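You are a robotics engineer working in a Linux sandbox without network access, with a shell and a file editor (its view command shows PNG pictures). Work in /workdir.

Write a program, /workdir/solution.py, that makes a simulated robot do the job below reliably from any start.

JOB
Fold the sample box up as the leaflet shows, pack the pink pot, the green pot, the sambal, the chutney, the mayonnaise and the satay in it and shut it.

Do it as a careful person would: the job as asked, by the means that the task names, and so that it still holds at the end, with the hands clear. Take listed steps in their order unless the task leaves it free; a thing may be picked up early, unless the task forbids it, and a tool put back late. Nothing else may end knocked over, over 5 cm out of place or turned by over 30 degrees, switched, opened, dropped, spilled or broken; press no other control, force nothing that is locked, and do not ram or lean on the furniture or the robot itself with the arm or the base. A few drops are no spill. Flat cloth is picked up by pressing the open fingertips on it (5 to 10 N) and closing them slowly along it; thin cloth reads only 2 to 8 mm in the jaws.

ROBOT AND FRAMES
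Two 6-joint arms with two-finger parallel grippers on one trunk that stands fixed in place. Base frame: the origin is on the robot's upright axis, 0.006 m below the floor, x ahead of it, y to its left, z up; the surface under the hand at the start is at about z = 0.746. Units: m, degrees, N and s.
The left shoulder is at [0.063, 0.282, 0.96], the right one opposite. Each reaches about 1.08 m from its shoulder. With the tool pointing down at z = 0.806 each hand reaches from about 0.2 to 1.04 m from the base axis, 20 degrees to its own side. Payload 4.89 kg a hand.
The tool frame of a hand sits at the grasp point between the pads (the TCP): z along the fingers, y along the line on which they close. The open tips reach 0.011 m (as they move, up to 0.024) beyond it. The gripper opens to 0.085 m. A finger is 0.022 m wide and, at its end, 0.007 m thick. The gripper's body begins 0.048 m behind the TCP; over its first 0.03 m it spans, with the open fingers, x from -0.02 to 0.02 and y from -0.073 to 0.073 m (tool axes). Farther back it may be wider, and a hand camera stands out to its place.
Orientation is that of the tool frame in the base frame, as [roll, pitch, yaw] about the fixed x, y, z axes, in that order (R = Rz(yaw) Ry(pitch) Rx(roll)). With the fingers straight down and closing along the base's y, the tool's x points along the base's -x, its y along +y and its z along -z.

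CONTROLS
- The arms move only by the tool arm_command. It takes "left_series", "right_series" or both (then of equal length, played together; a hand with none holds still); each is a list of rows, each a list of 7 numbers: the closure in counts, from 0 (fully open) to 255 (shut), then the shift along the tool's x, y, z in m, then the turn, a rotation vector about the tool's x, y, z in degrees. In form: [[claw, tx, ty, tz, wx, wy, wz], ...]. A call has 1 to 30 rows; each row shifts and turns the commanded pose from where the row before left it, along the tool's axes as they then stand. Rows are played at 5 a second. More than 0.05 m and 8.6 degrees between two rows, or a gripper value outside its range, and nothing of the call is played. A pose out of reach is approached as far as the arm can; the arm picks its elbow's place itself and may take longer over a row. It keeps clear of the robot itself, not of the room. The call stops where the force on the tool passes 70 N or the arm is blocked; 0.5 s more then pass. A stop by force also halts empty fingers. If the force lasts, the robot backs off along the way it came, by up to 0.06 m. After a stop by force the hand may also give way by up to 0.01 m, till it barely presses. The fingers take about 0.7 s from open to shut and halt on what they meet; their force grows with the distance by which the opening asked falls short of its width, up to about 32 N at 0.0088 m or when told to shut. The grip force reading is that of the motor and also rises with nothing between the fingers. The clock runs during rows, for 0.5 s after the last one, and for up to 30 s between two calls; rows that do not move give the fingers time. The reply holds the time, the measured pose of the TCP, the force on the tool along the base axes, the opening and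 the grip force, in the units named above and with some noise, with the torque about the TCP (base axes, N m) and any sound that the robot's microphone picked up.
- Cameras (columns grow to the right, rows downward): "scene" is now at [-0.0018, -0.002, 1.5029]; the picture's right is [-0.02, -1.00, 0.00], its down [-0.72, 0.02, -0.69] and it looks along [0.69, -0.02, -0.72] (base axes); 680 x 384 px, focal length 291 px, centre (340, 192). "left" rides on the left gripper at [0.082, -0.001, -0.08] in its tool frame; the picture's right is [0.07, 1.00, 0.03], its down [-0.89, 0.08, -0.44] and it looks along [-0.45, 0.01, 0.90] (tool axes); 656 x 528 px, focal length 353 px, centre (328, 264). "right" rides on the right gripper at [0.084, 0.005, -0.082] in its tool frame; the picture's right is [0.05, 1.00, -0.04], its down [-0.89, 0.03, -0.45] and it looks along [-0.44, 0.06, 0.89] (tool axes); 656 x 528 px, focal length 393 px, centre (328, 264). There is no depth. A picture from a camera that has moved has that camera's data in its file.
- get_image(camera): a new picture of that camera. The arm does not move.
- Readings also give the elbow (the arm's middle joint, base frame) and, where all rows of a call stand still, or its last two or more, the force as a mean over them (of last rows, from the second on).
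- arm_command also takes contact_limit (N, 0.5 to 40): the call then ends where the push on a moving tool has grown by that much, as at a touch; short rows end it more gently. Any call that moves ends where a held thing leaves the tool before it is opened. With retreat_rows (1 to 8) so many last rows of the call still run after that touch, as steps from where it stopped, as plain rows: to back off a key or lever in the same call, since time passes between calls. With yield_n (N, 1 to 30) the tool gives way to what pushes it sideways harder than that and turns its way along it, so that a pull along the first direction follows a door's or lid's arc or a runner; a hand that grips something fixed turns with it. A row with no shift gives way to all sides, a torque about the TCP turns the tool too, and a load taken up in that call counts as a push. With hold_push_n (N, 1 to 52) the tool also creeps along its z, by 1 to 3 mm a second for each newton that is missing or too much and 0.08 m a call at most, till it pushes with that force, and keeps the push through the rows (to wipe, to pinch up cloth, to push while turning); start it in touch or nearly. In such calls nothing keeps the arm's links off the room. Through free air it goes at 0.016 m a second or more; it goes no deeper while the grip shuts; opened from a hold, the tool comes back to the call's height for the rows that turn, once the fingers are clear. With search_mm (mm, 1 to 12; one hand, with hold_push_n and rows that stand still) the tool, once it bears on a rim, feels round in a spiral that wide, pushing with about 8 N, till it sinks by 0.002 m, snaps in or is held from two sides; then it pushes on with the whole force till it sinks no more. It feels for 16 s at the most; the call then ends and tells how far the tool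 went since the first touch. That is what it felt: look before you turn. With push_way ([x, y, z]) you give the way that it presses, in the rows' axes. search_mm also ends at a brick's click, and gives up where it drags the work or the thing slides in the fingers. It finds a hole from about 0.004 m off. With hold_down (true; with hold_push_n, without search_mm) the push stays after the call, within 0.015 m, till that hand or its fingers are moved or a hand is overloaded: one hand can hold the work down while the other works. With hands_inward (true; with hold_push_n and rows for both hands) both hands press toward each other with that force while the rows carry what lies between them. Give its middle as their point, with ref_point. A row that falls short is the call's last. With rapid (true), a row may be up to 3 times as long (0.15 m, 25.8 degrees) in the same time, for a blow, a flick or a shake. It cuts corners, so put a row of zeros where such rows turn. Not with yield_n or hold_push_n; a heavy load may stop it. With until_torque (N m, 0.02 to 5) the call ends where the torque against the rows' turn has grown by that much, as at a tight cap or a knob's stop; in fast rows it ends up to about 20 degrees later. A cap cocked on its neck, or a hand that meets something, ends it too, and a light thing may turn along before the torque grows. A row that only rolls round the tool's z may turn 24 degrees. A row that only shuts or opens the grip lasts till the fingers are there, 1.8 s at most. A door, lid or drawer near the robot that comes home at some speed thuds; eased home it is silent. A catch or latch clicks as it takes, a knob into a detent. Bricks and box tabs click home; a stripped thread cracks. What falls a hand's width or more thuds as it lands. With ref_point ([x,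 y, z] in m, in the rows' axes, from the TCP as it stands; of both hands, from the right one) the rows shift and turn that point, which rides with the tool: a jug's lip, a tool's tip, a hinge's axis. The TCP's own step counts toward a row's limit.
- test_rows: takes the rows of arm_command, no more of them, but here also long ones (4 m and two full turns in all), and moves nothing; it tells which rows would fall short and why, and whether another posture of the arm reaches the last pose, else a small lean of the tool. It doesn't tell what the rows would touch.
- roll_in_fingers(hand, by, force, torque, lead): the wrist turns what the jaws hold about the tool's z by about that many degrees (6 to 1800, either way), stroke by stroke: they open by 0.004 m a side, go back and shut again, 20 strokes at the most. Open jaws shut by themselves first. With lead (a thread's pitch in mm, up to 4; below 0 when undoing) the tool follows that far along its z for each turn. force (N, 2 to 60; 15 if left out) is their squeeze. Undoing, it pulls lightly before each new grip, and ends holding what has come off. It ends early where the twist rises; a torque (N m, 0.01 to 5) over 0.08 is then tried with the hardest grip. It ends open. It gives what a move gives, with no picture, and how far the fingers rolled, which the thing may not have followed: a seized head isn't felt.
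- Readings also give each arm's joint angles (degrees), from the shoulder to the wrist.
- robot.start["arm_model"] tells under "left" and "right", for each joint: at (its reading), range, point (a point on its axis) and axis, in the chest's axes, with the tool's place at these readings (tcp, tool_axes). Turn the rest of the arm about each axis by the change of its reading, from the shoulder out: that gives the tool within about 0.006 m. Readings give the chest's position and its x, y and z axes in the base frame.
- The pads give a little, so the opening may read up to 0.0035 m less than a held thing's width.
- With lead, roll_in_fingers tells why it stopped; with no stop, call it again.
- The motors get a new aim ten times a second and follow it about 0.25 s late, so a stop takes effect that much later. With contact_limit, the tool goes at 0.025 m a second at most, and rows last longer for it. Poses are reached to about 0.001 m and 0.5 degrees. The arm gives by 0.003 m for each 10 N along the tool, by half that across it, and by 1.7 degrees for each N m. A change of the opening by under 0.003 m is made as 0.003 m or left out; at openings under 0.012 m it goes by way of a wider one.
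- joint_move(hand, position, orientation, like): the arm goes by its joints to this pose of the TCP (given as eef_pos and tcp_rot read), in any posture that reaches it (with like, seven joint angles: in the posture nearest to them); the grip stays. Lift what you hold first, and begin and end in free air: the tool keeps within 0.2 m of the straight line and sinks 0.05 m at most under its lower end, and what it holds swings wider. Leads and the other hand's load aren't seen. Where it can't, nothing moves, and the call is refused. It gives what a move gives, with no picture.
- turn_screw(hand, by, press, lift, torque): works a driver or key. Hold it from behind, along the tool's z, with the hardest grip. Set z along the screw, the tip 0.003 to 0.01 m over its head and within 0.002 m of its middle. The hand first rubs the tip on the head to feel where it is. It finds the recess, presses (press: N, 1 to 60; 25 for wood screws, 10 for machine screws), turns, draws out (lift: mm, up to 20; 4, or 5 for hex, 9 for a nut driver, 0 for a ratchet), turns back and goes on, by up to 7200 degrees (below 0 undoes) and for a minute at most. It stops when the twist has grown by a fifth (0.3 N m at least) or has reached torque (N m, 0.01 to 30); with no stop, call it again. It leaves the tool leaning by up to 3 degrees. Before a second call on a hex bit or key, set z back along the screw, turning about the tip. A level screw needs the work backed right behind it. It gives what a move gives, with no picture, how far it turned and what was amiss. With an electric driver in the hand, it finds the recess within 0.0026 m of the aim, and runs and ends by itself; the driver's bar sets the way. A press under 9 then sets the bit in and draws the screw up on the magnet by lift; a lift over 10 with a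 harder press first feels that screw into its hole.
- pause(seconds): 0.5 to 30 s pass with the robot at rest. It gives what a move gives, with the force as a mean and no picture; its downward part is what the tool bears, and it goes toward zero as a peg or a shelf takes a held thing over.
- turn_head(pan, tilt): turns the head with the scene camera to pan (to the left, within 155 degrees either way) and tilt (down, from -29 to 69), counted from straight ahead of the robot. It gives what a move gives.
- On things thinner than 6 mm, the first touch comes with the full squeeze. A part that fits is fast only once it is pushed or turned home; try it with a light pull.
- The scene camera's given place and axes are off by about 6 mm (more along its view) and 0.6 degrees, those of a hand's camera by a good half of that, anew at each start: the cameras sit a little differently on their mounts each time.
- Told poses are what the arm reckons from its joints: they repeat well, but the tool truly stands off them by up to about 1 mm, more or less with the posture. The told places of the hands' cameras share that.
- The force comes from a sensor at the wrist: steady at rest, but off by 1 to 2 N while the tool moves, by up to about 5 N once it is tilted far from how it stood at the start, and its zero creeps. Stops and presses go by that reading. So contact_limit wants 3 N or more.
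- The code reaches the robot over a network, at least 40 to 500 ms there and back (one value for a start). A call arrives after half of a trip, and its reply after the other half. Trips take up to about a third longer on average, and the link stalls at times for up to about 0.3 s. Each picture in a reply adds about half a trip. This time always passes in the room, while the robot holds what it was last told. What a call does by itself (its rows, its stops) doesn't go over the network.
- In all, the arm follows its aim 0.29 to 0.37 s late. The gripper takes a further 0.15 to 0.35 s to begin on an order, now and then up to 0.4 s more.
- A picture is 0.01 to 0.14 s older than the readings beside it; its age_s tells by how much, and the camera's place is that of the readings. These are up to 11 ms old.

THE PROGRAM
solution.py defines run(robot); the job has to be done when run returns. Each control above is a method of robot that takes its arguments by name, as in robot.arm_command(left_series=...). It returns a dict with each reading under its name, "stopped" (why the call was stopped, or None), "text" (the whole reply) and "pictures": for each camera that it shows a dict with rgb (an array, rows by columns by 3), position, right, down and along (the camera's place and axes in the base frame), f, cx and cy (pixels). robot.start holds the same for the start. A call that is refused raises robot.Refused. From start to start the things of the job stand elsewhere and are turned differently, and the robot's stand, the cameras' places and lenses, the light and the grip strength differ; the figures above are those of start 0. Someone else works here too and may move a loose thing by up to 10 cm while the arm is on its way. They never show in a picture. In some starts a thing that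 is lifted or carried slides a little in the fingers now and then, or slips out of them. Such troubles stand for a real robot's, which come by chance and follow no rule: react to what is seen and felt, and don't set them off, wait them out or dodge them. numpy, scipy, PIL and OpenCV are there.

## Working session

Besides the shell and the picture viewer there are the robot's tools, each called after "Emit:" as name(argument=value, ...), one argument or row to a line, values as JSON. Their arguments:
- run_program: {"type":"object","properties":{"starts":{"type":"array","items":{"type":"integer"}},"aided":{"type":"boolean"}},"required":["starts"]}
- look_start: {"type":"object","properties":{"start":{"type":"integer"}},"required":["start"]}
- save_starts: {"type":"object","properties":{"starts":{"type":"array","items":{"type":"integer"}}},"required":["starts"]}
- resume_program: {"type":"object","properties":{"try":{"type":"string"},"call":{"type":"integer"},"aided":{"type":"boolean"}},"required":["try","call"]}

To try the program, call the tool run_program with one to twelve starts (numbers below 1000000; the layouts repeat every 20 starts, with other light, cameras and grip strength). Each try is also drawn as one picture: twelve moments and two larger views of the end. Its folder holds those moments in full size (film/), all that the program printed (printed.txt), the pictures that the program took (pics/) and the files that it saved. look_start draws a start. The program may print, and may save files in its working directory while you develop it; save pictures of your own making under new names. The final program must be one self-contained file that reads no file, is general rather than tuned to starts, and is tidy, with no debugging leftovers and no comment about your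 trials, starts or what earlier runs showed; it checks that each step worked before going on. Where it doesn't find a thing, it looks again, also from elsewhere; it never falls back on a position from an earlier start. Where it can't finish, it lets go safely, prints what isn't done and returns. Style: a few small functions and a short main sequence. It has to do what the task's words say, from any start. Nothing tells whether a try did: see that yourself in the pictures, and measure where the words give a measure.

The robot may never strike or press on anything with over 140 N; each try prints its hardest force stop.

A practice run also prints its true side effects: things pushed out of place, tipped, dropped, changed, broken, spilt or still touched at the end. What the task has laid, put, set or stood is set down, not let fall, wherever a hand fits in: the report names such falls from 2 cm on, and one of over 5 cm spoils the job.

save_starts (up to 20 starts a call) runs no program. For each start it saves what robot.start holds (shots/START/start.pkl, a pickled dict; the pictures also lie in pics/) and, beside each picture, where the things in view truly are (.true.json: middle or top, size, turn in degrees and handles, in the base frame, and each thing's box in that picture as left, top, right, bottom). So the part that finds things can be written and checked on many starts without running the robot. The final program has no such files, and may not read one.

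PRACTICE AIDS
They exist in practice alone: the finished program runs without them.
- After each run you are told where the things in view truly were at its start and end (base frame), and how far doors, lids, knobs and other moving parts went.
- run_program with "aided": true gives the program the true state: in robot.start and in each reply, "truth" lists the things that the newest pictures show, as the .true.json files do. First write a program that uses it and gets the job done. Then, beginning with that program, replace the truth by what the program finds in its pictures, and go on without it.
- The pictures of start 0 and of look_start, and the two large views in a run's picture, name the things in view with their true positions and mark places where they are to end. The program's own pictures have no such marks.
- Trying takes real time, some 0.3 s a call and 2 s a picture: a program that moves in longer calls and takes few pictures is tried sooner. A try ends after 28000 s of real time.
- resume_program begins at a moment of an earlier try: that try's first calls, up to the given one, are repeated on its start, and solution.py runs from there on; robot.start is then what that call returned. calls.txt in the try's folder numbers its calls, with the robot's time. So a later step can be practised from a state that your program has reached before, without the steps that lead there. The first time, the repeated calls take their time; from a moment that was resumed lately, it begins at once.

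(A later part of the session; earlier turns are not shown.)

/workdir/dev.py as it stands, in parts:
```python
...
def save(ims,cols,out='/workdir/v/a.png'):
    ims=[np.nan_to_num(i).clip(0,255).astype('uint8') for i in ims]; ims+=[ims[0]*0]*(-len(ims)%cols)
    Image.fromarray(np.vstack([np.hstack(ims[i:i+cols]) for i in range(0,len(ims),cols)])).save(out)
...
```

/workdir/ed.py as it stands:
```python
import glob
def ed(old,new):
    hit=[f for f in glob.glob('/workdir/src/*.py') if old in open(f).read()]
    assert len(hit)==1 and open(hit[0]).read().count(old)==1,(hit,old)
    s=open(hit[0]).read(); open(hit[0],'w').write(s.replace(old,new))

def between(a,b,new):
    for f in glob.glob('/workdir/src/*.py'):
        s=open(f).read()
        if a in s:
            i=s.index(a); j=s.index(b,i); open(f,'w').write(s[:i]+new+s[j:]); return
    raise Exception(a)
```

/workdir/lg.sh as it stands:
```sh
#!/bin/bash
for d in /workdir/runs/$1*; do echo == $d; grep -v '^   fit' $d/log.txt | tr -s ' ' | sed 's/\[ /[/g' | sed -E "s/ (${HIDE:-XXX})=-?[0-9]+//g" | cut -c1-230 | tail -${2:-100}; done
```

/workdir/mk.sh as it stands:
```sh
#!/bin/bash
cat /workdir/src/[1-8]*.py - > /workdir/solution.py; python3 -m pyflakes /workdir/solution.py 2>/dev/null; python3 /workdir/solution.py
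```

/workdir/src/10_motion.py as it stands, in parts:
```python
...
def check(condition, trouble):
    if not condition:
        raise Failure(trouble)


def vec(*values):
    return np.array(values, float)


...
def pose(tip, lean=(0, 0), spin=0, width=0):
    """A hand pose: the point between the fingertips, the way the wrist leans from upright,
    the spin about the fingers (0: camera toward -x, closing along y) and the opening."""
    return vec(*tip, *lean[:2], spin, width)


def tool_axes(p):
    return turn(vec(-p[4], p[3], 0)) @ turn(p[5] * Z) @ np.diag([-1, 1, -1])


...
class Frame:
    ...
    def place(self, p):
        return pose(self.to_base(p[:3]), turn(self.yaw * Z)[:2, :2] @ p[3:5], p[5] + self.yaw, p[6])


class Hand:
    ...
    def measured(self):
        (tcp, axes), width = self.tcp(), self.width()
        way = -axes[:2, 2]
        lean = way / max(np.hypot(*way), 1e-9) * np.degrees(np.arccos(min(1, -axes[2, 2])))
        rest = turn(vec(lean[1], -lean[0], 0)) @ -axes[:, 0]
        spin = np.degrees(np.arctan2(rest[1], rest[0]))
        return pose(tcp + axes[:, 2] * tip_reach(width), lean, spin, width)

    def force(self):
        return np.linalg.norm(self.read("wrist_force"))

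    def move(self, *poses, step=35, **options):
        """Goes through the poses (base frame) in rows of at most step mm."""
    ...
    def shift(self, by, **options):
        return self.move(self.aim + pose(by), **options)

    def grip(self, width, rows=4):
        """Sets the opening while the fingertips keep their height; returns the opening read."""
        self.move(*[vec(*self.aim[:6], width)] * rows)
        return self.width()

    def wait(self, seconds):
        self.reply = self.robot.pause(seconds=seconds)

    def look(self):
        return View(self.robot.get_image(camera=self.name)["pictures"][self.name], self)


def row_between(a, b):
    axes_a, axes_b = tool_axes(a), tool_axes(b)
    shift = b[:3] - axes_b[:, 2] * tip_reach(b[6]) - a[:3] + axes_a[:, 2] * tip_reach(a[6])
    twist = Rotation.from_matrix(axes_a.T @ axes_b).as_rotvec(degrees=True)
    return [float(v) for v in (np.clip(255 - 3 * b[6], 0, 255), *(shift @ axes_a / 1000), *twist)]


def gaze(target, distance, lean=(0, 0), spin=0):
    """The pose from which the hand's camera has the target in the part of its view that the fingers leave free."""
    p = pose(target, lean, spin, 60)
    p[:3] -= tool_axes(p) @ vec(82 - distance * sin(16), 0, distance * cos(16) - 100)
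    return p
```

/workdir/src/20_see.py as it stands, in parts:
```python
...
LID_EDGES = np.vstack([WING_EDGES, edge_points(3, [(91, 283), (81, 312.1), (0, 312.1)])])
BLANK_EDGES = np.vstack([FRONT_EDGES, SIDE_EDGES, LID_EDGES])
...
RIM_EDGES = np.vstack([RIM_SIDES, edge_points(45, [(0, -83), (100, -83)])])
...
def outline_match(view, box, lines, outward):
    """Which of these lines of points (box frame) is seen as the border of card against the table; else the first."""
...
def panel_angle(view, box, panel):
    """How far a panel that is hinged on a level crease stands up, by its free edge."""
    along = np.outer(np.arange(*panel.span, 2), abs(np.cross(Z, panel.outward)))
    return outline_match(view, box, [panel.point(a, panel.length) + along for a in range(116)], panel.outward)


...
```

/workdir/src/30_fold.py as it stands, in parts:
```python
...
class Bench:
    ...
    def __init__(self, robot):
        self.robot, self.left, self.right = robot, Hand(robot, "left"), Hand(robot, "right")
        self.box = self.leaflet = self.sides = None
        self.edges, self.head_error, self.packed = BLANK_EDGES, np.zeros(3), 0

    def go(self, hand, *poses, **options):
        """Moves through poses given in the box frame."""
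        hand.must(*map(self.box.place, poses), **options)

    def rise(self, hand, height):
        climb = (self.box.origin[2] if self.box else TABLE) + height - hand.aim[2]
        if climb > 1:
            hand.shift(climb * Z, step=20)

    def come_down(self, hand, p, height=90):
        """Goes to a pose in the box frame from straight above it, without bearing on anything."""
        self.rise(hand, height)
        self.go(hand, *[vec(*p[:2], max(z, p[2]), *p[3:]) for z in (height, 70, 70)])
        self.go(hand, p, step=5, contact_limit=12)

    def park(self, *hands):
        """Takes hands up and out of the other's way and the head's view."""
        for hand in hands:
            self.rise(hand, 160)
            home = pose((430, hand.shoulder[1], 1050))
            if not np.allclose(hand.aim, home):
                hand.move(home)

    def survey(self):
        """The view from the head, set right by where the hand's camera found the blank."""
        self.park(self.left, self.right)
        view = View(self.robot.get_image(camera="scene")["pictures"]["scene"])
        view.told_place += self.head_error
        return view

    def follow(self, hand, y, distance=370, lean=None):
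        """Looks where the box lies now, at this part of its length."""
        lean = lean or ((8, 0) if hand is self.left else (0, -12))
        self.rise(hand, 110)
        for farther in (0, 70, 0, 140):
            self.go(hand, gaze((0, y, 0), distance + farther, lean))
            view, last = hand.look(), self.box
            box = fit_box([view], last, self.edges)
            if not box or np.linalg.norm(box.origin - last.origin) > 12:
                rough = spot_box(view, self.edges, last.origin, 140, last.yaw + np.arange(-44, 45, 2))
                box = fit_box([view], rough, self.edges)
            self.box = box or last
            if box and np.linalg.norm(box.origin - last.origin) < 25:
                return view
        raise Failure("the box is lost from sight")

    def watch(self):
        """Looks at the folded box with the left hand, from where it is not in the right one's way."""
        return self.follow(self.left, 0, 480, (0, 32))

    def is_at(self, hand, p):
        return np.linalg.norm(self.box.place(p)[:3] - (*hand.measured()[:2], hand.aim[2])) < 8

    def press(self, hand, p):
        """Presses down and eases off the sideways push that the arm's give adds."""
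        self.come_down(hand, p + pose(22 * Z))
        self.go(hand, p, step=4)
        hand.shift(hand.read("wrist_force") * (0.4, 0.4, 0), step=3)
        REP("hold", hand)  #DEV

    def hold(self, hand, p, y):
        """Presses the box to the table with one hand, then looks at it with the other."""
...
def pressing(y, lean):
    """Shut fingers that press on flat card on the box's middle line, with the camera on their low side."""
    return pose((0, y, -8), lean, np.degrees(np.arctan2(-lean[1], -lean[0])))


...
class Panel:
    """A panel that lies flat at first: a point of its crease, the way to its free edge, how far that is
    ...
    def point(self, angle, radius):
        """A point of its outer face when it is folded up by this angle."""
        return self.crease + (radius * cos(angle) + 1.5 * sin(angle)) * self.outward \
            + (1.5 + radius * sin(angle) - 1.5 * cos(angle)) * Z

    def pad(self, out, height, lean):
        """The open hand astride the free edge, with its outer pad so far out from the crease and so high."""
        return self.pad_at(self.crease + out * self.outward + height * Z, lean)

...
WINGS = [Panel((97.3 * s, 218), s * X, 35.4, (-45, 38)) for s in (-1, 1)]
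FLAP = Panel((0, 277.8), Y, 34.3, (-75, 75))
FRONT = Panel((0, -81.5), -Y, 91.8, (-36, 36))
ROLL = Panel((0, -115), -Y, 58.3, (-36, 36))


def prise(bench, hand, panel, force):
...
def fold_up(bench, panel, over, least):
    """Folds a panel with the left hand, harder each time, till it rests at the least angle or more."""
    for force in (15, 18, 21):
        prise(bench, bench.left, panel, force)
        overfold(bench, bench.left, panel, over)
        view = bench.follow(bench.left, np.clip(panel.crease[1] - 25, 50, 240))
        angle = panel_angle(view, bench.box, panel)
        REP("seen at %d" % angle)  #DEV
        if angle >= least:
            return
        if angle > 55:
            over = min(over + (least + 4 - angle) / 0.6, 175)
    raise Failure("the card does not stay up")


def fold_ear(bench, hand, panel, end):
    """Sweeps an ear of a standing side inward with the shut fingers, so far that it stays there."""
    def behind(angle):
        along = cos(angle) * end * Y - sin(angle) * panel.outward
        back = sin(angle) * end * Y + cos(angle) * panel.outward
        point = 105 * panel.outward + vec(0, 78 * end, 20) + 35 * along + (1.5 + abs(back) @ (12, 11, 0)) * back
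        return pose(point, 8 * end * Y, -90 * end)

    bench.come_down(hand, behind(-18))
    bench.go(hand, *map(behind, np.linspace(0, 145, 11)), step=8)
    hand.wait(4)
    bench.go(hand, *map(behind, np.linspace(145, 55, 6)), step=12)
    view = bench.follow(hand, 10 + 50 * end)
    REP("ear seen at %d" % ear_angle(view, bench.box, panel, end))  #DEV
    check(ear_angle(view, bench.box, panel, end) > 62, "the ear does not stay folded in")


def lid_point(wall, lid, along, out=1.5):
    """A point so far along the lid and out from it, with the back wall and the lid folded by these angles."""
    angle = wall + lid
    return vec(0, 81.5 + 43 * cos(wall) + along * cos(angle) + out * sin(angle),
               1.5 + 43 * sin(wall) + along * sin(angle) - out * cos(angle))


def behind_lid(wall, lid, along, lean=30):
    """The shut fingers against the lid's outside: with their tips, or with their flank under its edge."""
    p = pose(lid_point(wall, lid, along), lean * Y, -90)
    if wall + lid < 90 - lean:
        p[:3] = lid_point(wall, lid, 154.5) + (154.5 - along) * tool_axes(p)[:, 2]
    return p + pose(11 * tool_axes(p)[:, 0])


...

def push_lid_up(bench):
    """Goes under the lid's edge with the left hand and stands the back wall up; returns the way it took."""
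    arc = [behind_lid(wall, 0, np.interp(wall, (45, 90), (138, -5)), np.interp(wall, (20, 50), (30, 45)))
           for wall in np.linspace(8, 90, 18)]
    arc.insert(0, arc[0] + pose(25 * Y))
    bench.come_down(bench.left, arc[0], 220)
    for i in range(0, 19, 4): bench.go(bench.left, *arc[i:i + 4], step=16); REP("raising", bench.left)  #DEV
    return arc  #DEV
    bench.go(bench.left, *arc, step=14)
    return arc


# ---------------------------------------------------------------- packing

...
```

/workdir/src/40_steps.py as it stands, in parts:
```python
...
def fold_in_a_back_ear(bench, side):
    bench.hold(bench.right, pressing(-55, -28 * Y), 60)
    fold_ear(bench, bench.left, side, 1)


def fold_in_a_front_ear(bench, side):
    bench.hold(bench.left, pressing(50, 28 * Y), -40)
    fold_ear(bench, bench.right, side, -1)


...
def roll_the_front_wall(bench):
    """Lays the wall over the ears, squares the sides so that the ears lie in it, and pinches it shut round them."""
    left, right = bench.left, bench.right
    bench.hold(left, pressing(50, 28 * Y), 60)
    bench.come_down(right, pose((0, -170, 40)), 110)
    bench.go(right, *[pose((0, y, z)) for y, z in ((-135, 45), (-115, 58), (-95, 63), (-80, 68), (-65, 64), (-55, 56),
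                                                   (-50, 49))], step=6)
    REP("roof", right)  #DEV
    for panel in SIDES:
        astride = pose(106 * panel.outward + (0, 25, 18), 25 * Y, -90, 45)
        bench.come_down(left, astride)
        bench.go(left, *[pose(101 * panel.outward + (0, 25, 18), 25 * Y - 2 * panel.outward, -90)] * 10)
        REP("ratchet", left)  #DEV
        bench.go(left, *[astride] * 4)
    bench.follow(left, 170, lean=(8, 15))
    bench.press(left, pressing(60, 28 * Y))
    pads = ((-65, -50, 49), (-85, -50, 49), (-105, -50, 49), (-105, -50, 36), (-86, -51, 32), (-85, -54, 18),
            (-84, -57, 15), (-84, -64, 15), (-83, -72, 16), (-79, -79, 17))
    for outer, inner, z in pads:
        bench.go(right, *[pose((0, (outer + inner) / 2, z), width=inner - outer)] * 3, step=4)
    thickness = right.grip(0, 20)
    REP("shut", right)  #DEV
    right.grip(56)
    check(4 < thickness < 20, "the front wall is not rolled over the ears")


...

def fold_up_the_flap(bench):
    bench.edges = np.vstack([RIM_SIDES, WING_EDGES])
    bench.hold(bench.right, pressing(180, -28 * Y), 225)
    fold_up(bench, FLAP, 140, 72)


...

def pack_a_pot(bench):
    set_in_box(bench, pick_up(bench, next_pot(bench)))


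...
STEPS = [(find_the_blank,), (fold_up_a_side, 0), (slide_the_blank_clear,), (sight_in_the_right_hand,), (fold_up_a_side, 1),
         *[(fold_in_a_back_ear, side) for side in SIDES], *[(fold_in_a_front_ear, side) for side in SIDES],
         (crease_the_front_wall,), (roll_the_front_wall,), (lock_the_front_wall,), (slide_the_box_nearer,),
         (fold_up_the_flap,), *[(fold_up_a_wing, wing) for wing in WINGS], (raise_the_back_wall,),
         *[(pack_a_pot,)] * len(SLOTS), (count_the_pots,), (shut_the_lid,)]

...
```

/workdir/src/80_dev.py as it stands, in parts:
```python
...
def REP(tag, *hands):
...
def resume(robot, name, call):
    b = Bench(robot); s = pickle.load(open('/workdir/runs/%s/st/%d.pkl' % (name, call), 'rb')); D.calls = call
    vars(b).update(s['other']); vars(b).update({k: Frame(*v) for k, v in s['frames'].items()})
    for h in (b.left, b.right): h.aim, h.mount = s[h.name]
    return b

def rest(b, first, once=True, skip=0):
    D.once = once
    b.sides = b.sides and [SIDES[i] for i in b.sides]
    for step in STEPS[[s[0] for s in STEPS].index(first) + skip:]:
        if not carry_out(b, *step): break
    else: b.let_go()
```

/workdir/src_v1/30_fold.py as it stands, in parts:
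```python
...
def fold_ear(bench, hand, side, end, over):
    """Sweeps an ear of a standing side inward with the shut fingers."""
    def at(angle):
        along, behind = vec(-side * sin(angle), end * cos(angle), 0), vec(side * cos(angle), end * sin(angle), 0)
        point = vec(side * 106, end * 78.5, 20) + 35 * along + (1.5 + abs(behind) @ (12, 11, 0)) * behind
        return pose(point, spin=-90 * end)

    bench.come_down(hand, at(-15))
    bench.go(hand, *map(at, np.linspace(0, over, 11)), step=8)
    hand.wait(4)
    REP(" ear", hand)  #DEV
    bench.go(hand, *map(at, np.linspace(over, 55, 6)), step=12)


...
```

```bash
cd /workdir && ./lg.sh 039 45
```

```text
== /workdir/runs/039_start5
129 roof r[0 -49 54] w0.0 F[-2 0 8] e[0 1 0] FW=82 IW=11 LBE=78 LFE=103 RBE=78 RFE=104 WT=75
 . 130 l[-2. 63.2 111.8] w0.0 F[-0. 1. -1.] r[0.3 -48.9 77.3] w0.0 F[0. 1. 7.] 
 . 131 l[-106.5 34.1 89.8] w45.2 F[0. 1. -1.] r[0.3 -48.9 77.1] w0.0 F[1. 1. 6.] 
 . 132 l[-106.4 33.9 37.5] w45.2 F[-0. 1. -1.] r[0.3 -49.1 76.8] w0.0 F[0. 1. 6.] 
 . 133 l[-100.4 35.6 40. ] w2.7 F[-1. 1. -1.] r[0.7 -49.2 76.4] w0.0 F[0. 1. 5.] 
133 ratchet l[-101 25 18] w2.7 F[-1 1 -1] e[1 0 0] LFE=89 LS=92 RS=83 WT=78
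 . 134 l[-106.1 34.3 37.8] w44.9 F[0. 2. -1.] r[0.5 -49.3 76.2] w0.0 F[-0. 1. 5.] 
 . 135 l[-106.1 34.7 109.7] w44.9 F[0. 1. -1.] r[0.5 -49.3 76.1] w0.0 F[0. 0. 5.] 
 . 136 l[105.7 35.2 89.5] w44.9 F[-0. 2. -1.] r[0.5 -49.3 76.1] w0.0 F[-0. 1. 5.] 
 . 137 l[105.8 35. 37.5] w44.9 F[-0. 1. -1.] r[0.5 -49.3 76. ] w0.0 F[-0. 1. 5.] 
 . 138 l[100.1 36.7 39.9] w2.7 F[0. 2. -0.] r[0.3 -49.3 75.8] w0.0 F[0. 1. 4.] 
138 ratchet l[101 26 18] w2.7 F[0 2 0] e[1 0 0] IW=10 LS=86 RFE=89 RS=92 WT=80
 . 139 l[105.5 35.1 38. ] w44.9 F[-0. 1. -1.] r[0.5 -49.5 75.7] w0.0 F[0. 0. 4.] 
 . 140 l[105.4 35.2 129.7] w44.9 F[-0. 1. -1.] r[0.5 -49.5 75.7] w0.0 F[1. 0. 4.] 
 . 141 l[15.8 241.4 265.5] w59.7 F[0. 1. -1.] r[0.5 -49.5 75.6] w0.0 F[-0. 0. 4.] 
 . 143 l[-0.1 71.9 91.8] w0.0 F[-0. 1. -1.] r[-0.3 -51.6 75.6] w0.0 F[0. 0. 4.] 
 . 144 l[-0.5 72. 35.5] w0.0 F[-0. 1. -1.] r[-0.3 -51.6 75.6] w0.0 F[0. 0. 4.] 
 . 145 l[-0.1 72.4 28.8] w0.0 F[-9. -2. 42.] r[-0.9 -52. 76.2] w0.0 F[1. 1. 4.] 
 . 146 l[-0.2 72.5 28.8] w0.0 F[-1. -2. 41.] r[-0.8 -52. 76.2] w0.0 F[1. 1. 4.] 
146 hold l[0 61 7] w0.0 F[-1 -2 41] e[0 -2 0]
 . 147 l[-0.3 72.5 28.8] w0.0 F[1. -2. 40.] r[-0.1 -57.4 76.3] w14.8 F[-1. 0. 4.] 
 . 148 l[-0.4 72.6 28.8] w0.0 F[1. -2. 40.] r[-0.1 -66.4 74.9] w34.7 F[0. 2. 4.] 
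 . 149 l[-0.4 72.6 28.8] w0.0 F[1. -2. 40.] r[0.5 -77. 72.5] w55.8 F[0. 2. 4.] 
 . 150 l[-0.4 72.6 28.8] w0.0 F[1. -2. 39.] r[0.6 -77. 60.6] w55.8 F[-0. 1. 7.] 
 . 151 l[-0.4 72.7 28.8] w0.0 F[1. -2. 40.] r[0.7 -68.5 59.1] w34.7 F[1. -2. 6.] 
 . 152 l[-0.5 72.8 28.8] w0.0 F[1. -1. 40.] r[0.4 -68.9 47.3] w31.2 F[-0. -2. 10.] 
 . 153 l[-0.5 72.9 28.8] w0.0 F[1. -1. 39.] r[0.5 -70.5 45.1] w28.1 F[-0. -1. 10.] 
 . 154 l[-0.5 72.9 28.8] w0.0 F[1. -1. 39.] r[0.7 -74. 44.5] w20.3 F[-0. -1. 8.] 
 . 155 l[-0.5 72.9 28.8] w0.0 F[1. -1. 40.] r[0.8 -76.8 44.6] w17.2 F[-1. 1. 5.] 
 . 156 l[-0.6 72.9 28.7] w0.0 F[1. -1. 40.] r[0.7 -79.5 45.2] w9.4 F[1. -3. 6.] 
 . 157 l[-0.7 73.1 28.7] w0.0 F[0. 0. 39.] r[0.6 -79.3 45.2] w9.4 F[1. -2. 6.] 
157 shut r[1 -79 21] w9.4 F[1 -3 6] e[0 -1 0] FW=90 IW=109 WT=71
 . 158 l[-0.6 73.1 28.7] w0.0 F[-1. 0. 40.] r[0.6 -78.5 38.7] w56.6 F[0. 0. 1.] 
158 == roll_the_front_wall e[0 -1 0] IW=103 WT=75
 . 159 l[-0.6 73.1 28.7] w0.0 F[-1. 1. 40.] r[-0.4 -79.2 111.4] w56.6 F[0. 0. 0.] 
 . 160 l[-0.6 73.1 28.7] w0.0 F[-1. 0. 40.] r[0.3 -77.2 95.7] w0.0 F[0. 0. 1.] 
 . 161 l[-0.6 73.1 28.7] w0.0 F[-1. 0. 40.] r[0.2 -77. 82.2] w0.0 F[-0. 1. 1.] 
 . 162 l[-0.6 73.1 28.7] w0.0 F[-0. 0. 39.] r[0.2 -75.4 69.5] w0.0 F[-2. -1. 22.] 
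162 seat r[0 -75 45] w0.0 F[-2 -1 22] e[0 -1 0] IW=94 LFE=91 RFE=91 WT=85 heard: click, click
 . 163 l[-0.6 73.2 28.7] w0.0 F[-1. 0. 40.] r[-0. -77.1 81.5] w0.0 F[0. 1. 1.] 
163 == lock_the_front_wall e[0 -1 0] LFE=90 RFE=90
 . 164 l[-3.9 71.7 182.4] w0.0 F[-0. 1. -1.] r[1.1 -76.7 81.6] w0.0 F[0. 1. 0.] 
 . 165 l[-131.5 205.2 332.2] w0.0 F[0. -0. -1.] r[1.1 -76.7 81.6] w0.0 F[0. 1. 0.] 
 . 166 l[-131.2 205.2 332.1] w0.0 F[0. 0. -1.] r[0.6 -77. 185.5] w0.0 F[0. 1. 1.] 
 . 167 l[-131.2 205.1 332.2] w0.0 F[0. -0. -1.] r[-154.5 -635.6 329.6] w0.0 F[0. 1. 1.] 
```

```bash
cd /workdir && python3 - <<'E'
from ed import ed, between
between('    def force(self):', '    def shift(self', '''    def move(self, *poses, step=35, **options):
        """Goes through the poses (base frame) in rows of at most step mm. Returns whether it got there."""
        path = [self.aim]
        for p in poses:
            change = p - path[-1]
            rows = max(1, np.linalg.norm(change[:3]) / step, np.linalg.norm(change[3:6]) / min(step, 7))
            path += list(np.linspace(path[-1], p, int(np.ceil(rows)) + 1)[1:])
        path = path[1:]
        while path:
            part = path[:30]
            self.play(part, **options)
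            if "held thing" in self.trouble and not self.loaded:  # only card that gave way
                part = part[:max(1, int(re.search(r"row (\\d+)", self.trouble)[1]) - 1)]
            elif self.trouble:
                self.loaded &= "held thing" not in self.trouble
                return False
            path = path[len(part):]
        return True

    def play(self, poses, **options):
        """One call. A stop leaves both arms where they stand, so the other hand takes up its aim again."""
        rows = [row_between(a, b) for a, b in zip([self.aim] + poses, poses)]
        reply = self.reply = self.other.reply = self.robot.arm_command(**{f"{self.name}_series": rows}, **options)
        self.clicks += "".join(re.findall("heard:.*", reply["text"])).count("click")
        self.trouble = reply["stopped"] or ("out of reach" if "out of reach" in reply["text"] else "")
        self.aim = poses[-1].copy()
        if self.trouble:
            self.aim[:6] = self.measured()[:6]
        if reply["stopped"]:
            wanted = self.other.aim.copy()
            self.other.aim[:6] = self.other.measured()[:6]
            if np.linalg.norm((wanted - self.other.aim)[:3]) > 5:
                self.other.move(wanted, step=4)

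    def must(self, *poses, **options):
        check(self.move(*poses, **options), f"the {self.name} hand did not get there: {self.trouble}")

''')
ed('''        self.mount, self.clicks, self.loaded = np.zeros(7), 0, False
''','''        self.mount, self.clicks, self.loaded, self.trouble, self.other = np.zeros(7), 0, False, "", None
''')
ed('''        self.box = self.leaflet = self.sides = None
''','''        self.left.other, self.right.other = self.right, self.left
        self.box = self.leaflet = self.sides = None
''')
ed('''        other = self.left if hand is self.right else self.right
        if not self.is_at(hand, p):
            self.park(other)
            self.press(hand, p)
            self.follow(other, y)''','''        if not self.is_at(hand, p):
            self.park(hand.other)
            self.press(hand, p)
            self.follow(hand.other, y)''')
ed('''        bench.go(right, *[pose((0, (outer + inner) / 2, z), width=inner - outer)] * 3, step=4)
''','''        right.move(*[bench.box.place(pose((0, (outer + inner) / 2, z), width=inner - outer))] * 3, step=4)
''')
ed("pose((x, -76, 33))","pose((x, -76, 30))")
E
./mk.sh <<'E'
def run(robot):
    b=resume(robot,"037_start5",126); rest(b,roll_the_front_wall)
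E
```

```text
(no output)
```

Emit:
resume_program(
  try="037_start5",
  call=126,
  aided=true,
)

```text
start 5: the program ran to its end; ended at 1008 s after 275 calls; force stops 1, the hardest at 70 N; side effects: sample box roll is still touched; sample box lid is still touched; picture: runs/040_start5/film.png
truly, at the start (base frame, m): sample box middle [0.565, 0.196, 0.745], turned 73.0 degrees; pink pot middle [0.684, -0.029, 0.758], turned -136.0 degrees; sample box inside top [0.563, 0.197, 0.746], turned 73.0 degrees; green pot middle [0.703, -0.128, 0.758], turned -59.0 degrees; sambal middle [0.578, -0.103, 0.758], turned -49.0 degrees; chutney middle [0.445, -0.111, 0.758], turned 6.0 degrees; mayonnaise middle [0.521, -0.045, 0.758], turned 61.0 degrees; satay middle [0.44, -0.199, 0.758], turned -51.0 degrees; peg cap middle [0.775, -0.353, 0.751], turned 104.0 degrees; sample box front wall middle [0.663, 0.166, 0.745], turned to -0.0 degrees (shut 90.0, open 0.0); leaflet middle [0.874, 0.166, 0.876], turned -95.0 degrees; sample box wall top middle [0.687, 0.158, 0.745], turned to -0.0 degrees (shut 90.0, open 0.0); sample box inner wall middle [0.71, 0.151, 0.745], turned to 0.0 degrees (shut 90.0, open 0.0); sample box right front ear middle [0.701, 0.283, 0.745], turned to -0.0 degrees (shut 90.0, open 0.0); peg cap middle [0.769, -0.455, 0.751], turned 91.0 degrees; top rail middle [0.638, -0.302, 0.749], turned 0.0 degrees
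truly, at the end (base frame, m): sample box middle [0.586, 0.089, 0.745], turned 4.0 degrees; pink pot middle [0.644, 0.109, 0.761], turned -149.0 degrees; sample box inside top [0.586, 0.091, 0.746], turned 4.0 degrees; green pot middle [0.584, 0.124, 0.761], turned -55.0 degrees; sambal middle [0.648, 0.061, 0.761], turned -1.0 degrees; chutney middle [0.586, 0.056, 0.761], turned 10.0 degrees; mayonnaise middle [0.515, 0.091, 0.761], turned 57.0 degrees; satay middle [0.528, 0.044, 0.761], turned -43.0 degrees; sample box wall top middle [0.591, 0.012, 0.788], turned to 88.1 degrees (shut 90.0, open 0.0); sample box lid middle [0.579, 0.191, 0.828], turned to 93.4 degrees (shut 90.0, open 0.0); sample box front wall middle [0.591, 0.008, 0.766], turned to 90.7 degrees (shut 90.0, open 0.0); sample box inner wall middle [0.59, 0.015, 0.767], turned to 90.9 degrees (shut 90.0, open 0.0); sample box back wall middle [0.579, 0.192, 0.75], turned to 13.2 degrees (shut 90.0, open 0.0); sample box left front ear middle [0.516, 0.007, 0.767], turned to 90.3 degrees (shut 90.0, open 0.0); sample box right back ear middle [0.659, 0.169, 0.766], turned to 96.8 degrees (shut 90.0, open 0.0); sample box right lid wing middle [0.677, 0.18, 0.826], turned to 92.6 degrees (shut 90.0, open 0.0)
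truly, parts that move: sample box front wall turns from 90 (shut) to 0 (open) degrees: -0 at the start, -0 to 90.7 on the way, 90.7 at the end; sample box wall top turns from 90 (shut) to 0 (open) degrees: -0 at the start, -0 to 98.3 on the way, 88.1 at the end; sample box inner wall turns from 90 (shut) to 0 (open) degrees: 0 at the start, 0 to 108.8 on the way, 90.9 at the end; sample box right front ear turns from 90 (shut) to 0 (open) degrees: -0 at the start, -0 to 104.9 on the way, 89.5 at the end; sample box back wall turns from 90 (shut) to 0 (open) degrees: 0.1 at the start, 0 to 21.4 on the way, 13.2 at the end; sample box right back ear turns from 90 (shut) to 0 (open) degrees: 78.4 at the start, 78.3 to 105.2 on the way, 96.8 at the end; sample box left back ear turns from 90 (shut) to 0 (open) degrees: 78.2 at the start, 78.2 to 85.9 on the way, 85.9 at the end; sample box right side turns from 90 (shut) to 0 (open) degrees: 76.7 at the start, 76.7 to 92 on the way, 89 at the end
shut the lid: the left hand did not get there: stopped in row 5 (right hand): the force on the tool passed its limit at 70 N (the readings are from after the stop); the commanded pose is now the measured one
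```

```bash
cd /workdir && ./lg.sh 040 100
```

```text
== /workdir/runs/040_start5
129 roof r[0 -49 54] w0.0 F[-2 0 8] e[0 1 0] FW=82 IW=11 LBE=78 LFE=103 RBE=78 RFE=104 WT=75
133 ratchet l[-101 25 18] w2.7 F[-1 2 -1] e[0 0 0] LFE=89 LS=92 RS=83 WT=79
138 ratchet l[101 26 18] w2.7 F[0 2 -1] e[0 0 0] IW=10 LS=86 RFE=89 RS=92 WT=81
146 hold l[0 61 7] w0.0 F[-1 -2 40] e[0 -1 0]
157 shut r[1 -79 21] w9.4 F[1 0 5] e[0 -1 0] FW=90 IW=109 WT=71
158 == roll_the_front_wall e[0 -1 0] IW=103 WT=76
162 seat r[1 -75 45] w0.0 F[-4 -3 27] e[0 0 0] IW=90 LFE=91 WT=89 heard: click, click
163 == lock_the_front_wall e[0 0 0]
174 carried [585.3 113. 742.8] r[0 -79 28] w9.7 F[0 1 5] e[1 0 0] IW=91 LS=89 RS=89
178 == slide_the_box_nearer e[0 0 0]
182 hold r[0 180 7] w0.0 F[-1 0 22] e[0 0 0]
188 pushed l[-1 280 3] w55.0 F[0 15 1] e[1 -5 0]
189 lifted l[-1 265 39] w55.0 F[-3 11 6] e[1 -5 0] LF=56
192 over 140 l[0 234 25] w53.8 F[0 2 5] e[1 -4 0] LF=122
196 seen at 74 e[1 -2 0] LF=72
196 == fold_up_the_flap e[1 -2 0]
200 pushed l[-101 219 3] w55.8 F[-13 1 1] e[2 -2 0]
201 lifted l[-86 219 37] w56.2 F[-16 4 11] e[2 -2 -1] LLW=52
204 over 160 l[-47 218 16] w55.4 F[-1 -3 5] e[0 -2 -1] LLW=153
208 seen at 93 e[0 -2 -1] LLW=91
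208 == fold_up_a_wing e[0 -2 -1]
212 pushed l[100 221 3] w55.8 F[14 4 1] e[-3 0 0]
213 lifted l[85 222 38] w55.8 F[11 3 4] e[-3 0 0] RLW=54
216 over 160 l[47 220 16] w55.4 F[1 1 4] e[-2 -1 0] RLW=150
220 seen at 89 e[0 0 0] RLW=89
220 == fold_up_a_wing e[0 0 0]
226 hold r[0 -10 4] w0.0 F[0 -1 22] e[0 0 0] WT=88
232 lift l[-1 279 47] w2.7 F[0 -9 -3] e[1 1 0] L=4
233 lift l[-1 223 147] w2.7 F[0 -2 -4] e[1 1 0] L=19 LF=57
236 lifted l[-1 280 118] w30.0 F[0 0 -1] e[1 1 0] BW=7 LF=69
240 raising l[-1 274 39] w0.0 F[0 2 -2] e[1 1 0] L=7
241 raising l[-1 241 98] w0.0 F[-1 2 -3] e[1 1 0] L=20
242 raising l[0 173 113] w0.0 F[-2 4 -1] e[1 1 0] L=45
243 raising l[0 114 74] w0.0 F[0 4 0] e[1 1 0] BW=21 L=83
244 raising l[3 99 35] w0.0 F[3 20 6] e[1 -12 -1] BW=2 L=117
252 raised 0.57 0.08 l[-51 202 305] w60.5 F[0 1 -2] e[1 -1 0] BW=9 LBE=86 L=67 RBE=87
252 == raise_the_back_wall e[1 -1 0]
260 hover (0, 60) [684. -28.5 772.8] [[0. 0. 0.]] r[92 -137 60] w65.1 F[0 1 1] e[1 -1 0]
265 grip 41 16.0 r[92 -137 16] w44.5 F[0 1 1] e[1 -1 0]
270 down r[60 34 19] w44.5 F[0 1 2] pin[60. 33. 18.] t0 e[1 -1 0]
273 == pack_a_pot e[1 -1 0]
281 hover (0, 45) [702. -127.5 772.8] [[0. 0. 0.]] r[103 -237 60] w65.5 F[1 0 1] e[0 -1 0]
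287 grip 38 41.6 r[102 -238 16] w44.5 F[0 1 1] e[0 -1 0]
292 down r[1 34 19] w44.5 F[0 1 1] gre[2. 35. 18.] t0 e[0 0 0]
295 == pack_a_pot e[0 0 0]
303 hover (0, 0) [577.5 -102. 772.8] [[0. 0. 0.]] r[-20 -205 58] w64.7 F[0 1 1] e[0 0 0]
309 grip 38 31.4 r[-20 -205 13] w42.9 F[0 0 1] e[0 0 0]
314 down r[60 -33 16] w42.9 F[0 1 1] sam[61. -32. 18.] t0 e[1 0 0]
317 == pack_a_pot e[1 0 0]
325 hover (0, 60) [520.5 -43.5 772.8] [[0. 0. 0.]] r[-72 -142 58] w65.1 F[0 1 1] e[1 0 0]
330 grip 41 18.4 r[-72 -142 14] w44.9 F[0 1 0] may[-73. -143. 16.] t0 e[1 0 0]
335 down r[-60 35 16] w44.9 F[0 0 1] may[-61. 34. 18.] t0 e[0 0 0]
338 == pack_a_pot e[0 0 0]
346 hover (0, 45) [444. -111. 772.8] [[1.5 1.5 0. ]] r[-154 -204 59] w67.1 F[0 0 1] e[0 0 0]
352 grip 38 26.1 r[-152 -203 14] w42.9 F[0 0 0] e[0 0 0]
357 down r[0 -32 16] w42.9 F[0 1 1] chu[-1. -33. 18.] t0 e[1 0 0]
360 == pack_a_pot e[1 0 0]
368 hover (0, 45) [439.5 -199.5 772.8] [[0. 1.5 0. ]] r[-162 -293 59] w67.1 F[1 1 1] e[0 0 0]
374 grip 38 40.6 r[-162 -291 13] w44.5 F[0 0 1] e[0 0 0]
379 down r[-59 -32 16] w44.5 F[0 0 2] e[0 0 0] sat[-60. -33. 18.] t0
382 == pack_a_pot e[0 0 0]
384 counted e[1 0 0]
384 == count_the_pots e[1 0 0]
391 hold r[0 -80 45] w0.0 F[2 1 15] e[0 1 0]
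396 raising l[-1 272 40] w0.0 F[0 1 -1] e[1 0 0]
397 raising l[-1 239 100] w0.0 F[0 2 -2] e[1 0 0]
398 raising l[0 172 114] w0.0 F[0 2 -1] e[1 0 0]
399 raising l[0 113 76] w0.0 F[0 4 0] e[1 0 0] BW=10 L=94
401 FAIL shut_the_lid: the left hand did not get there: stopped in row 5 (right hand): the force on the tool passed its limit at 70 N (the readings are from after the stop); l[4 104 51] w0.0 F[0 4 -2] r[1 -86 49] w0.0 F[-1 -10 24]
```

```bash
cd /workdir && ls v pics | head -60; ls runs | head -14; ls runs/00[1-3]*/pics | head -40
```

```text
pics:

v:
a.png
all0.png
all1.png
lay.pkl
m.png
002_start0
003_start13
004_start13
005_start13
006_start13
007_start13
008_start13
009_start6
010_start6
011_start6
012_start6
013_start6
014_start6
015_start6
runs/002_start0/pics:
000_left.json
000_left.png
000_right.json
000_right.png
000_scene.json
000_scene.png
002_left.json
002_left.png
004_left.json
004_left.png
007_left.json
007_left.png
009_left.json
009_left.png
011_left.json
011_left.png
014_left.json
014_left.png
016_left.json
016_left.png
019_left.json
019_left.png
021_left.json
021_left.png
024_left.json
024_left.png
026_left.json
026_left.png
029_left.json
029_left.png

runs/003_start13/pics:
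000_left.json
000_left.png
000_right.json
000_right.png
000_scene.json
000_scene.png
005_right.json
```

```bash
cd /workdir && python3 - <<'E'
from PIL import Image
import glob
fs=sorted(glob.glob('runs/002_start0/pics/*_left.png'))[1:5]
W=Image.new('RGB',(1312,1056))
for i,f in enumerate(fs): W.paste(Image.open(f),(656*(i%2),528*(i//2)))
W.save('v/a.png')
E
```

```text
(no output)
```

View /workdir/v/a.png

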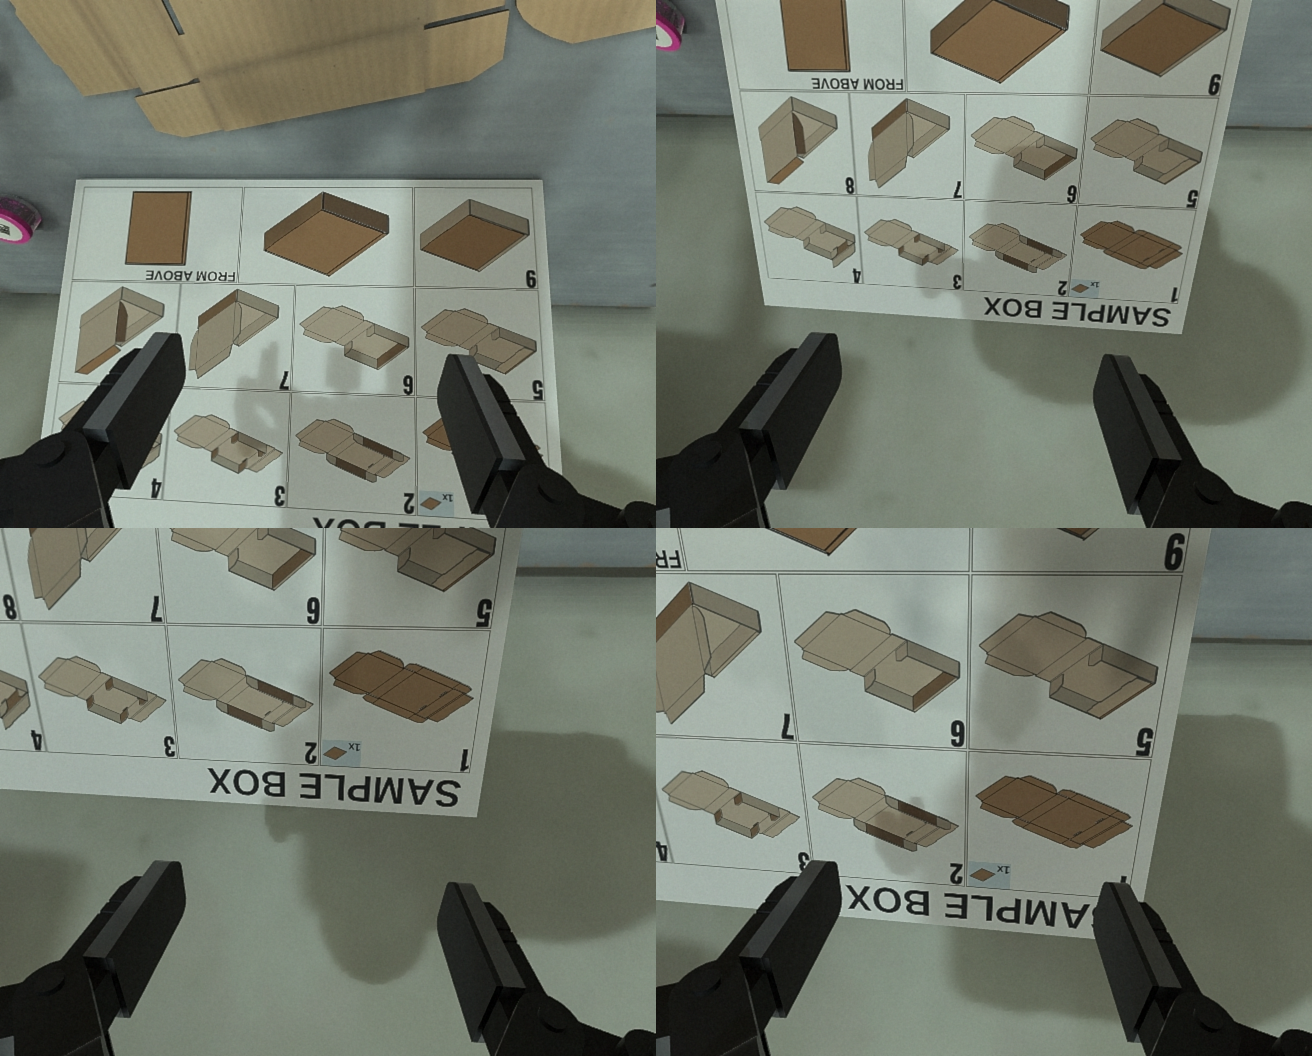

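```bash
cd /workdir && cp -r src src_v2 && ./lg.sh 023 14 | cut -c1-200; python3 - <<'E'
from ed import ed, between
ed('''        self.edges, self.head_error, self.packed = BLANK_EDGES, np.zeros(3), 0
''','''        self.edges, self.headroom, self.head_error, self.packed = BLANK_EDGES, 110, np.zeros(3), 0
''')
between('    def come_down(self', '    def survey', '''    def come_down(self, hand, p):
        """Goes to a pose in the box frame from straight above it, without bearing on anything."""
        self.rise(hand, self.headroom)
        self.go(hand, *[vec(*p[:2], max(z, p[2]), *p[3:]) for z in (self.headroom, 70, 70)])
        self.go(hand, p, step=5, contact_limit=12)

    def park(self, *hands):
        """Takes hands up and out of the other's way and the head's view."""
        for hand in hands:
            self.rise(hand, self.headroom + 40)
            home = pose((430, hand.shoulder[1], 1050))
            if not np.allclose(hand.aim, home, atol=5):
                hand.move(home)

''')
ed('''        self.rise(hand, 110)
        for farther''','''        self.rise(hand, self.headroom)
        for farther''')
ed("bench.come_down(right, pose((0, -170, 40)), 110)","bench.come_down(right, pose((0, -170, 40)))")
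ed('''    def pad(self, out''','''    def edge(self, angle):
        """The points of its free edge with their outward normal."""
        along = abs(np.cross(Z, self.outward))
        return np.array([[*self.point(angle, self.length) + s * along, *self.outward] for s in range(*self.span, 3)])

    def pad(self, out''')
ed('''    along = np.outer(np.arange(*panel.span, 2), abs(np.cross(Z, panel.outward)))
    return outline_match(view, box, [panel.point(a, panel.length) + along for a in range(116)], panel.outward)
''','''    return outline_match(view, box, [panel.edge(angle)[:, :3] for angle in range(116)], panel.outward)
''')
ed('''ROLL = Panel((0, -115), -Y, 58.3, (-36, 36))
''','''ROLL = Panel((0, -115), -Y, 58.3, (-36, 36))
TRAY = Panel((0, 81.5), -Y, 164.5, (-80, 80))
''')
ed('''till it rests at the least angle or more."""''','''till it rests at the least angle; returns its angle."""''')
ed('''        if angle >= least:
            return
''','''        if angle >= least:
            return angle
''')
ed("def fold_ear(bench, hand, panel, end):","def fold_ear(bench, hand, panel, end, over):")
ed("np.linspace(0, 145, 11)","np.linspace(0, over, 11)")
ed("np.linspace(145, 55, 6)","np.linspace(over, 55, 6)")
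ed("fold_ear(bench, bench.left, side, 1)","fold_ear(bench, bench.left, side, 1, 162)")
ed("fold_ear(bench, bench.right, side, -1)","fold_ear(bench, bench.right, side, -1, 145)")
between('def push_lid_up', '# ---------------------------------------------------------------- packing', '''def push_lid_up(bench):
    """Goes under the lid's edge with the left hand, then down along it, and pushes the back wall upright."""
    arc = [behind_lid(wall, 0, np.interp(wall, (55, 75), (138, -5)), 45) for wall in range(25, 91, 5)]
    bench.come_down(bench.left, arc[0] + pose(25 * Y))
    for i in range(0, 14, 4): bench.go(bench.left, *arc[i:i + 4], step=12); REP("raising", bench.left)  #DEV
    return  #DEV
    bench.go(bench.left, *arc, step=12)


''')
between('def fold_up_the_flap', 'def pack_a_pot', '''def fold_the_back_wall(bench):
    """Holds the back wall down and tips the tray up to it, which leaves the lid flat on the table."""
    def against(angle, push):
        return pose(TRAY.point(angle + 3, TRAY.length - push) - 11 * Y, (angle - 90) / 9 * Y, 90)

    hand = bench.right
    bench.hold(bench.left, pressing(100, 33 * Y), 0)
    bench.come_down(hand, against(0, -12))
    bench.edges, bench.headroom = LID_EDGES, 220
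    bench.go(hand, against(0, 6), step=4)
    REP("against", hand, bench.left)  #DEV
    for i in (0, 24, 48): bench.go(hand, *[against(angle, 6) for angle in range(i + 6, i + 25, 6)], step=10); REP("tipping", hand, bench.left)  #DEV
    bench.go(hand, *[against(angle, 6) for angle in range(78, 91, 6)], step=10)  #DEV
    #FINAL bench.go(hand, *[against(angle, 6) for angle in range(6, 91, 6)], step=10)
    hand.wait(8)
    REP("tipped", hand, bench.left)  #DEV
    bench.go(hand, *[against(angle, 6) for angle in range(84, 53, -6)], against(54, -25), step=10)
    bench.go(hand, gaze((0, 0, 0), 440, (0, -12)))
    angle = panel_angle(hand.look(), bench.box, TRAY)
    REP("tray seen at %d" % angle)  #DEV
    check(angle > 35, "the back wall is not folded")


def fold_up_a_lid_flap(bench, panel, over, least):
    bench.edges = bench.edges[(bench.edges[:, :3] - panel.crease) @ panel.outward < 0]
    bench.hold(bench.right, pressing(182, -24 * Y), 220)
    angle = fold_up(bench, panel, over, least)
    bench.edges = np.vstack([bench.edges, panel.edge(angle)])


def set_the_box_on_its_floor(bench):
    """Lifts the lid by its front flap, which lowers the tray."""
    hand = bench.left
    bench.park(bench.right)
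    bench.follow(hand, 200)
    lift = [pose(lid_point(a, 0, 157, -16), (10 - a) * Y) for a in range(0, 49, 4)]
    bench.come_down(hand, vec(*lift[0][:6], 40))
    check(hand.grip(0, 7) > 1.5, "the fingers missed the lid's flap")
    bench.edges = RIM_EDGES
    bench.go(hand, *lift, step=10)
    REP("lift", hand)  #DEV
    hand.grip(40)
    hand.shift(-50 * tool_axes(hand.aim)[:, 2])
    bench.watch()


''')
ed('''         (fold_up_the_flap,), *[(fold_up_a_wing, wing) for wing in WINGS], (raise_the_back_wall,),
''','''         (fold_the_back_wall,), (fold_up_a_lid_flap, FLAP, 140, 72), *[(fold_up_a_lid_flap, wing, 160, 84) for wing in WINGS],
         (set_the_box_on_its_floor,),
''')
E
./mk.sh <<'E'
def run(robot):
    STEPS[:]=STEPS[:[s[0] for s in STEPS].index(pack_a_pot)]
    b=resume(robot,"040_start5",178); rest(b,fold_the_back_wall)
E
```

```text
== /workdir/runs/023_start6grep: /workdir/runs/023_start6/log.txt: No such file or directory
```

Emit:
resume_program(
  try="040_start5",
  call=178,
  aided=true,
)

```text
start 5: the program ran to its end; ended at 727 s after 77 calls; force stops 1, the hardest at 83 N; side effects: none; picture: runs/041_start5/film.png
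truly, at the start (base frame, m): sample box middle [0.565, 0.196, 0.745], turned 73.0 degrees; pink pot middle [0.684, -0.029, 0.758], turned -136.0 degrees; sample box inside top [0.563, 0.197, 0.746], turned 73.0 degrees; green pot middle [0.703, -0.128, 0.758], turned -59.0 degrees; sambal middle [0.578, -0.103, 0.758], turned -49.0 degrees; chutney middle [0.445, -0.111, 0.758], turned 6.0 degrees; mayonnaise middle [0.521, -0.045, 0.758], turned 61.0 degrees; satay middle [0.44, -0.199, 0.758], turned -51.0 degrees; peg cap middle [0.775, -0.353, 0.751], turned 104.0 degrees; sample box front wall middle [0.663, 0.166, 0.745], turned to -0.0 degrees (shut 90.0, open 0.0); leaflet middle [0.874, 0.166, 0.876], turned -95.0 degrees; sample box wall top middle [0.687, 0.158, 0.745], turned to -0.0 degrees (shut 90.0, open 0.0); sample box inner wall middle [0.71, 0.151, 0.745], turned to 0.0 degrees (shut 90.0, open 0.0); sample box right front ear middle [0.701, 0.283, 0.745], turned to -0.0 degrees (shut 90.0, open 0.0); peg cap middle [0.769, -0.455, 0.751], turned 91.0 degrees; top rail middle [0.638, -0.302, 0.749], turned 0.0 degrees
truly, at the end (base frame, m): sample box middle [0.584, 0.112, 0.745], turned 4.0 degrees; pink pot middle [0.684, -0.029, 0.758], turned -136.0 degrees; sample box inside top [0.583, 0.113, 0.746], turned 4.0 degrees; green pot middle [0.703, -0.128, 0.758], turned -59.0 degrees; sambal middle [0.578, -0.103, 0.758], turned -49.0 degrees; chutney middle [0.445, -0.111, 0.758], turned 6.0 degrees; mayonnaise middle [0.521, -0.045, 0.758], turned 61.0 degrees; satay middle [0.44, -0.199, 0.758], turned -51.0 degrees; sample box lid flap middle [0.568, 0.331, 0.893], turned to 71.1 degrees (shut 90.0, open 0.0); sample box left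 lid wing middle [0.476, 0.266, 0.839], turned to 90.4 degrees (shut 90.0, open 0.0); sample box lid middle [0.572, 0.281, 0.825], turned to 0.3 degrees (shut 90.0, open 0.0); sample box right lid wing middle [0.669, 0.279, 0.839], turned to 89.3 degrees (shut 90.0, open 0.0); rack frame middle [0.62, -0.486, 0.771], turned -89.0 degrees; sample box left back ear middle [0.5, 0.187, 0.767], turned to 84.0 degrees (shut 90.0, open 0.0); top rail middle [0.638, -0.302, 0.749], turned 0.0 degrees; sample box back wall middle [0.577, 0.209, 0.759], turned to 42.1 degrees (shut 90.0, open 0.0)
truly, parts that move: sample box front wall turns from 90 (shut) to 0 (open) degrees: -0 at the start, -0 to 90.6 on the way, 89.6 at the end; sample box wall top turns from 90 (shut) to 0 (open) degrees: -0 at the start, -0 to 98.3 on the way, 75.4 at the end; sample box inner wall turns from 90 (shut) to 0 (open) degrees: 0 at the start, 0 to 108.8 on the way, 103.3 at the end; sample box right front ear turns from 90 (shut) to 0 (open) degrees: -0 at the start, -0 to 104.9 on the way, 89.9 at the end; sample box back wall turns from 90 (shut) to 0 (open) degrees: 0.1 at the start, 0 to 88 on the way, 42.1 at the end; sample box right back ear turns from 90 (shut) to 0 (open) degrees: 78.4 at the start, 78.4 to 89.3 on the way, 84 at the end; sample box left back ear turns from 90 (shut) to 0 (open) degrees: 78.2 at the start, 78.2 to 89.3 on the way, 84 at the end; sample box right side turns from 90 (shut) to 0 (open) degrees: 76.7 at the start, 76.7 to 92 on the way, 88.2 at the end
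```

```bash
cd /workdir && ./lg.sh 041 100
```

```text
== /workdir/runs/041_start5
183 hold l[1 100 8] w0.0 F[1 -1 38] e[0 0 0] LBE=78 LS=89 RBE=78 RS=89
188 against r[1 -93 9] w0.0 F[0 -12 2] l[1 102 8] w0.0 F[1 2 38] e[0 1 0] FW=90 IW=91 LFE=90 RFE=90 WT=88
189 tipping r[1 -76 73] w0.0 F[1 -10 2] l[1 102 8] w0.0 F[0 2 38] e[1 7 0] TILT23 BW=23 IW=94 WT=85
190 tipping r[1 -33 127] w0.0 F[1 -6 5] l[1 102 8] w0.0 F[1 2 38] e[0 27 0] TILT47 BW=47 IW=103 LBE=85 RBE=85 WT=75
191 tipping r[1 27 159] w0.0 F[2 -3 6] l[1 102 8] w0.0 F[1 2 38] e[0 56 0] TILT70 BW=70 LBE=88 RBE=88
193 tipped r[0 77 165] w0.0 F[1 -1 6] l[1 102 8] w0.0 F[0 2 38] e[0 80 0] TILT88 BW=88 LBE=89 RBE=89
196 tray seen at 41 e[1 20 0] TILT40 BW=40 LBE=84 RBE=84
196 == fold_the_back_wall e[1 20 0] TILT40
202 hold r[0 182 6] w0.0 F[0 0 22] e[0 20 0] TILT40
208 pushed l[-1 281 3] w56.2 F[0 15 1] e[0 16 0] TILT40
209 lifted l[0 266 39] w56.2 F[-2 11 6] e[0 15 0] TILT40 LF=57
212 over 140 l[0 235 26] w55.4 F[-1 3 5] e[0 15 0] TILT40 LF=121
216 seen at 72 e[0 17 0] TILT40 LF=71
216 == fold_up_a_lid_flap e[0 17 0] TILT40
220 pushed l[-102 220 3] w56.2 F[-14 1 18] e[1 17 0] TILT39
221 lifted l[-88 220 38] w55.4 F[-14 1 11] e[2 17 0] TILT39 LLW=53
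224 over 160 l[-47 219 17] w55.0 F[-1 -3 5] e[2 17 0] TILT39 LLW=152
228 seen at 93 e[0 18 0] TILT39 LLW=90
228 == fold_up_a_lid_flap e[0 18 0] TILT39
232 pushed l[101 222 3] w55.4 F[14 1 1] e[-2 18 0] TILT39
233 lifted l[85 222 39] w55.4 F[11 3 3] e[-3 18 0] TILT39 RLW=56
236 over 160 l[47 221 16] w55.0 F[2 1 4] e[-3 18 0] TILT39 RLW=150
240 seen at 90 e[0 18 0] TILT39 RLW=89
240 == fold_up_a_lid_flap e[0 18 0] TILT39
249 lift l[-2 207 154] w2.7 F[0 -2 0] e[-1 -2 0] BW=46 LBE=85 LF=82 RBE=85 stops so far: 1, the hardest at 83 N stopped in row 12 (left hand): the force on the tool passed its limit at 83 N (the readings are from after the stop) (
254 == set_the_box_on_its_floor e[1 0 0] BW=42 LF=71 stops so far: 1, the hardest at 83 N stops so far: 1, the hardest at 83 N stops so far: 1, the hardest at 83 N stops so far: 1, the hardest at 83 N
```

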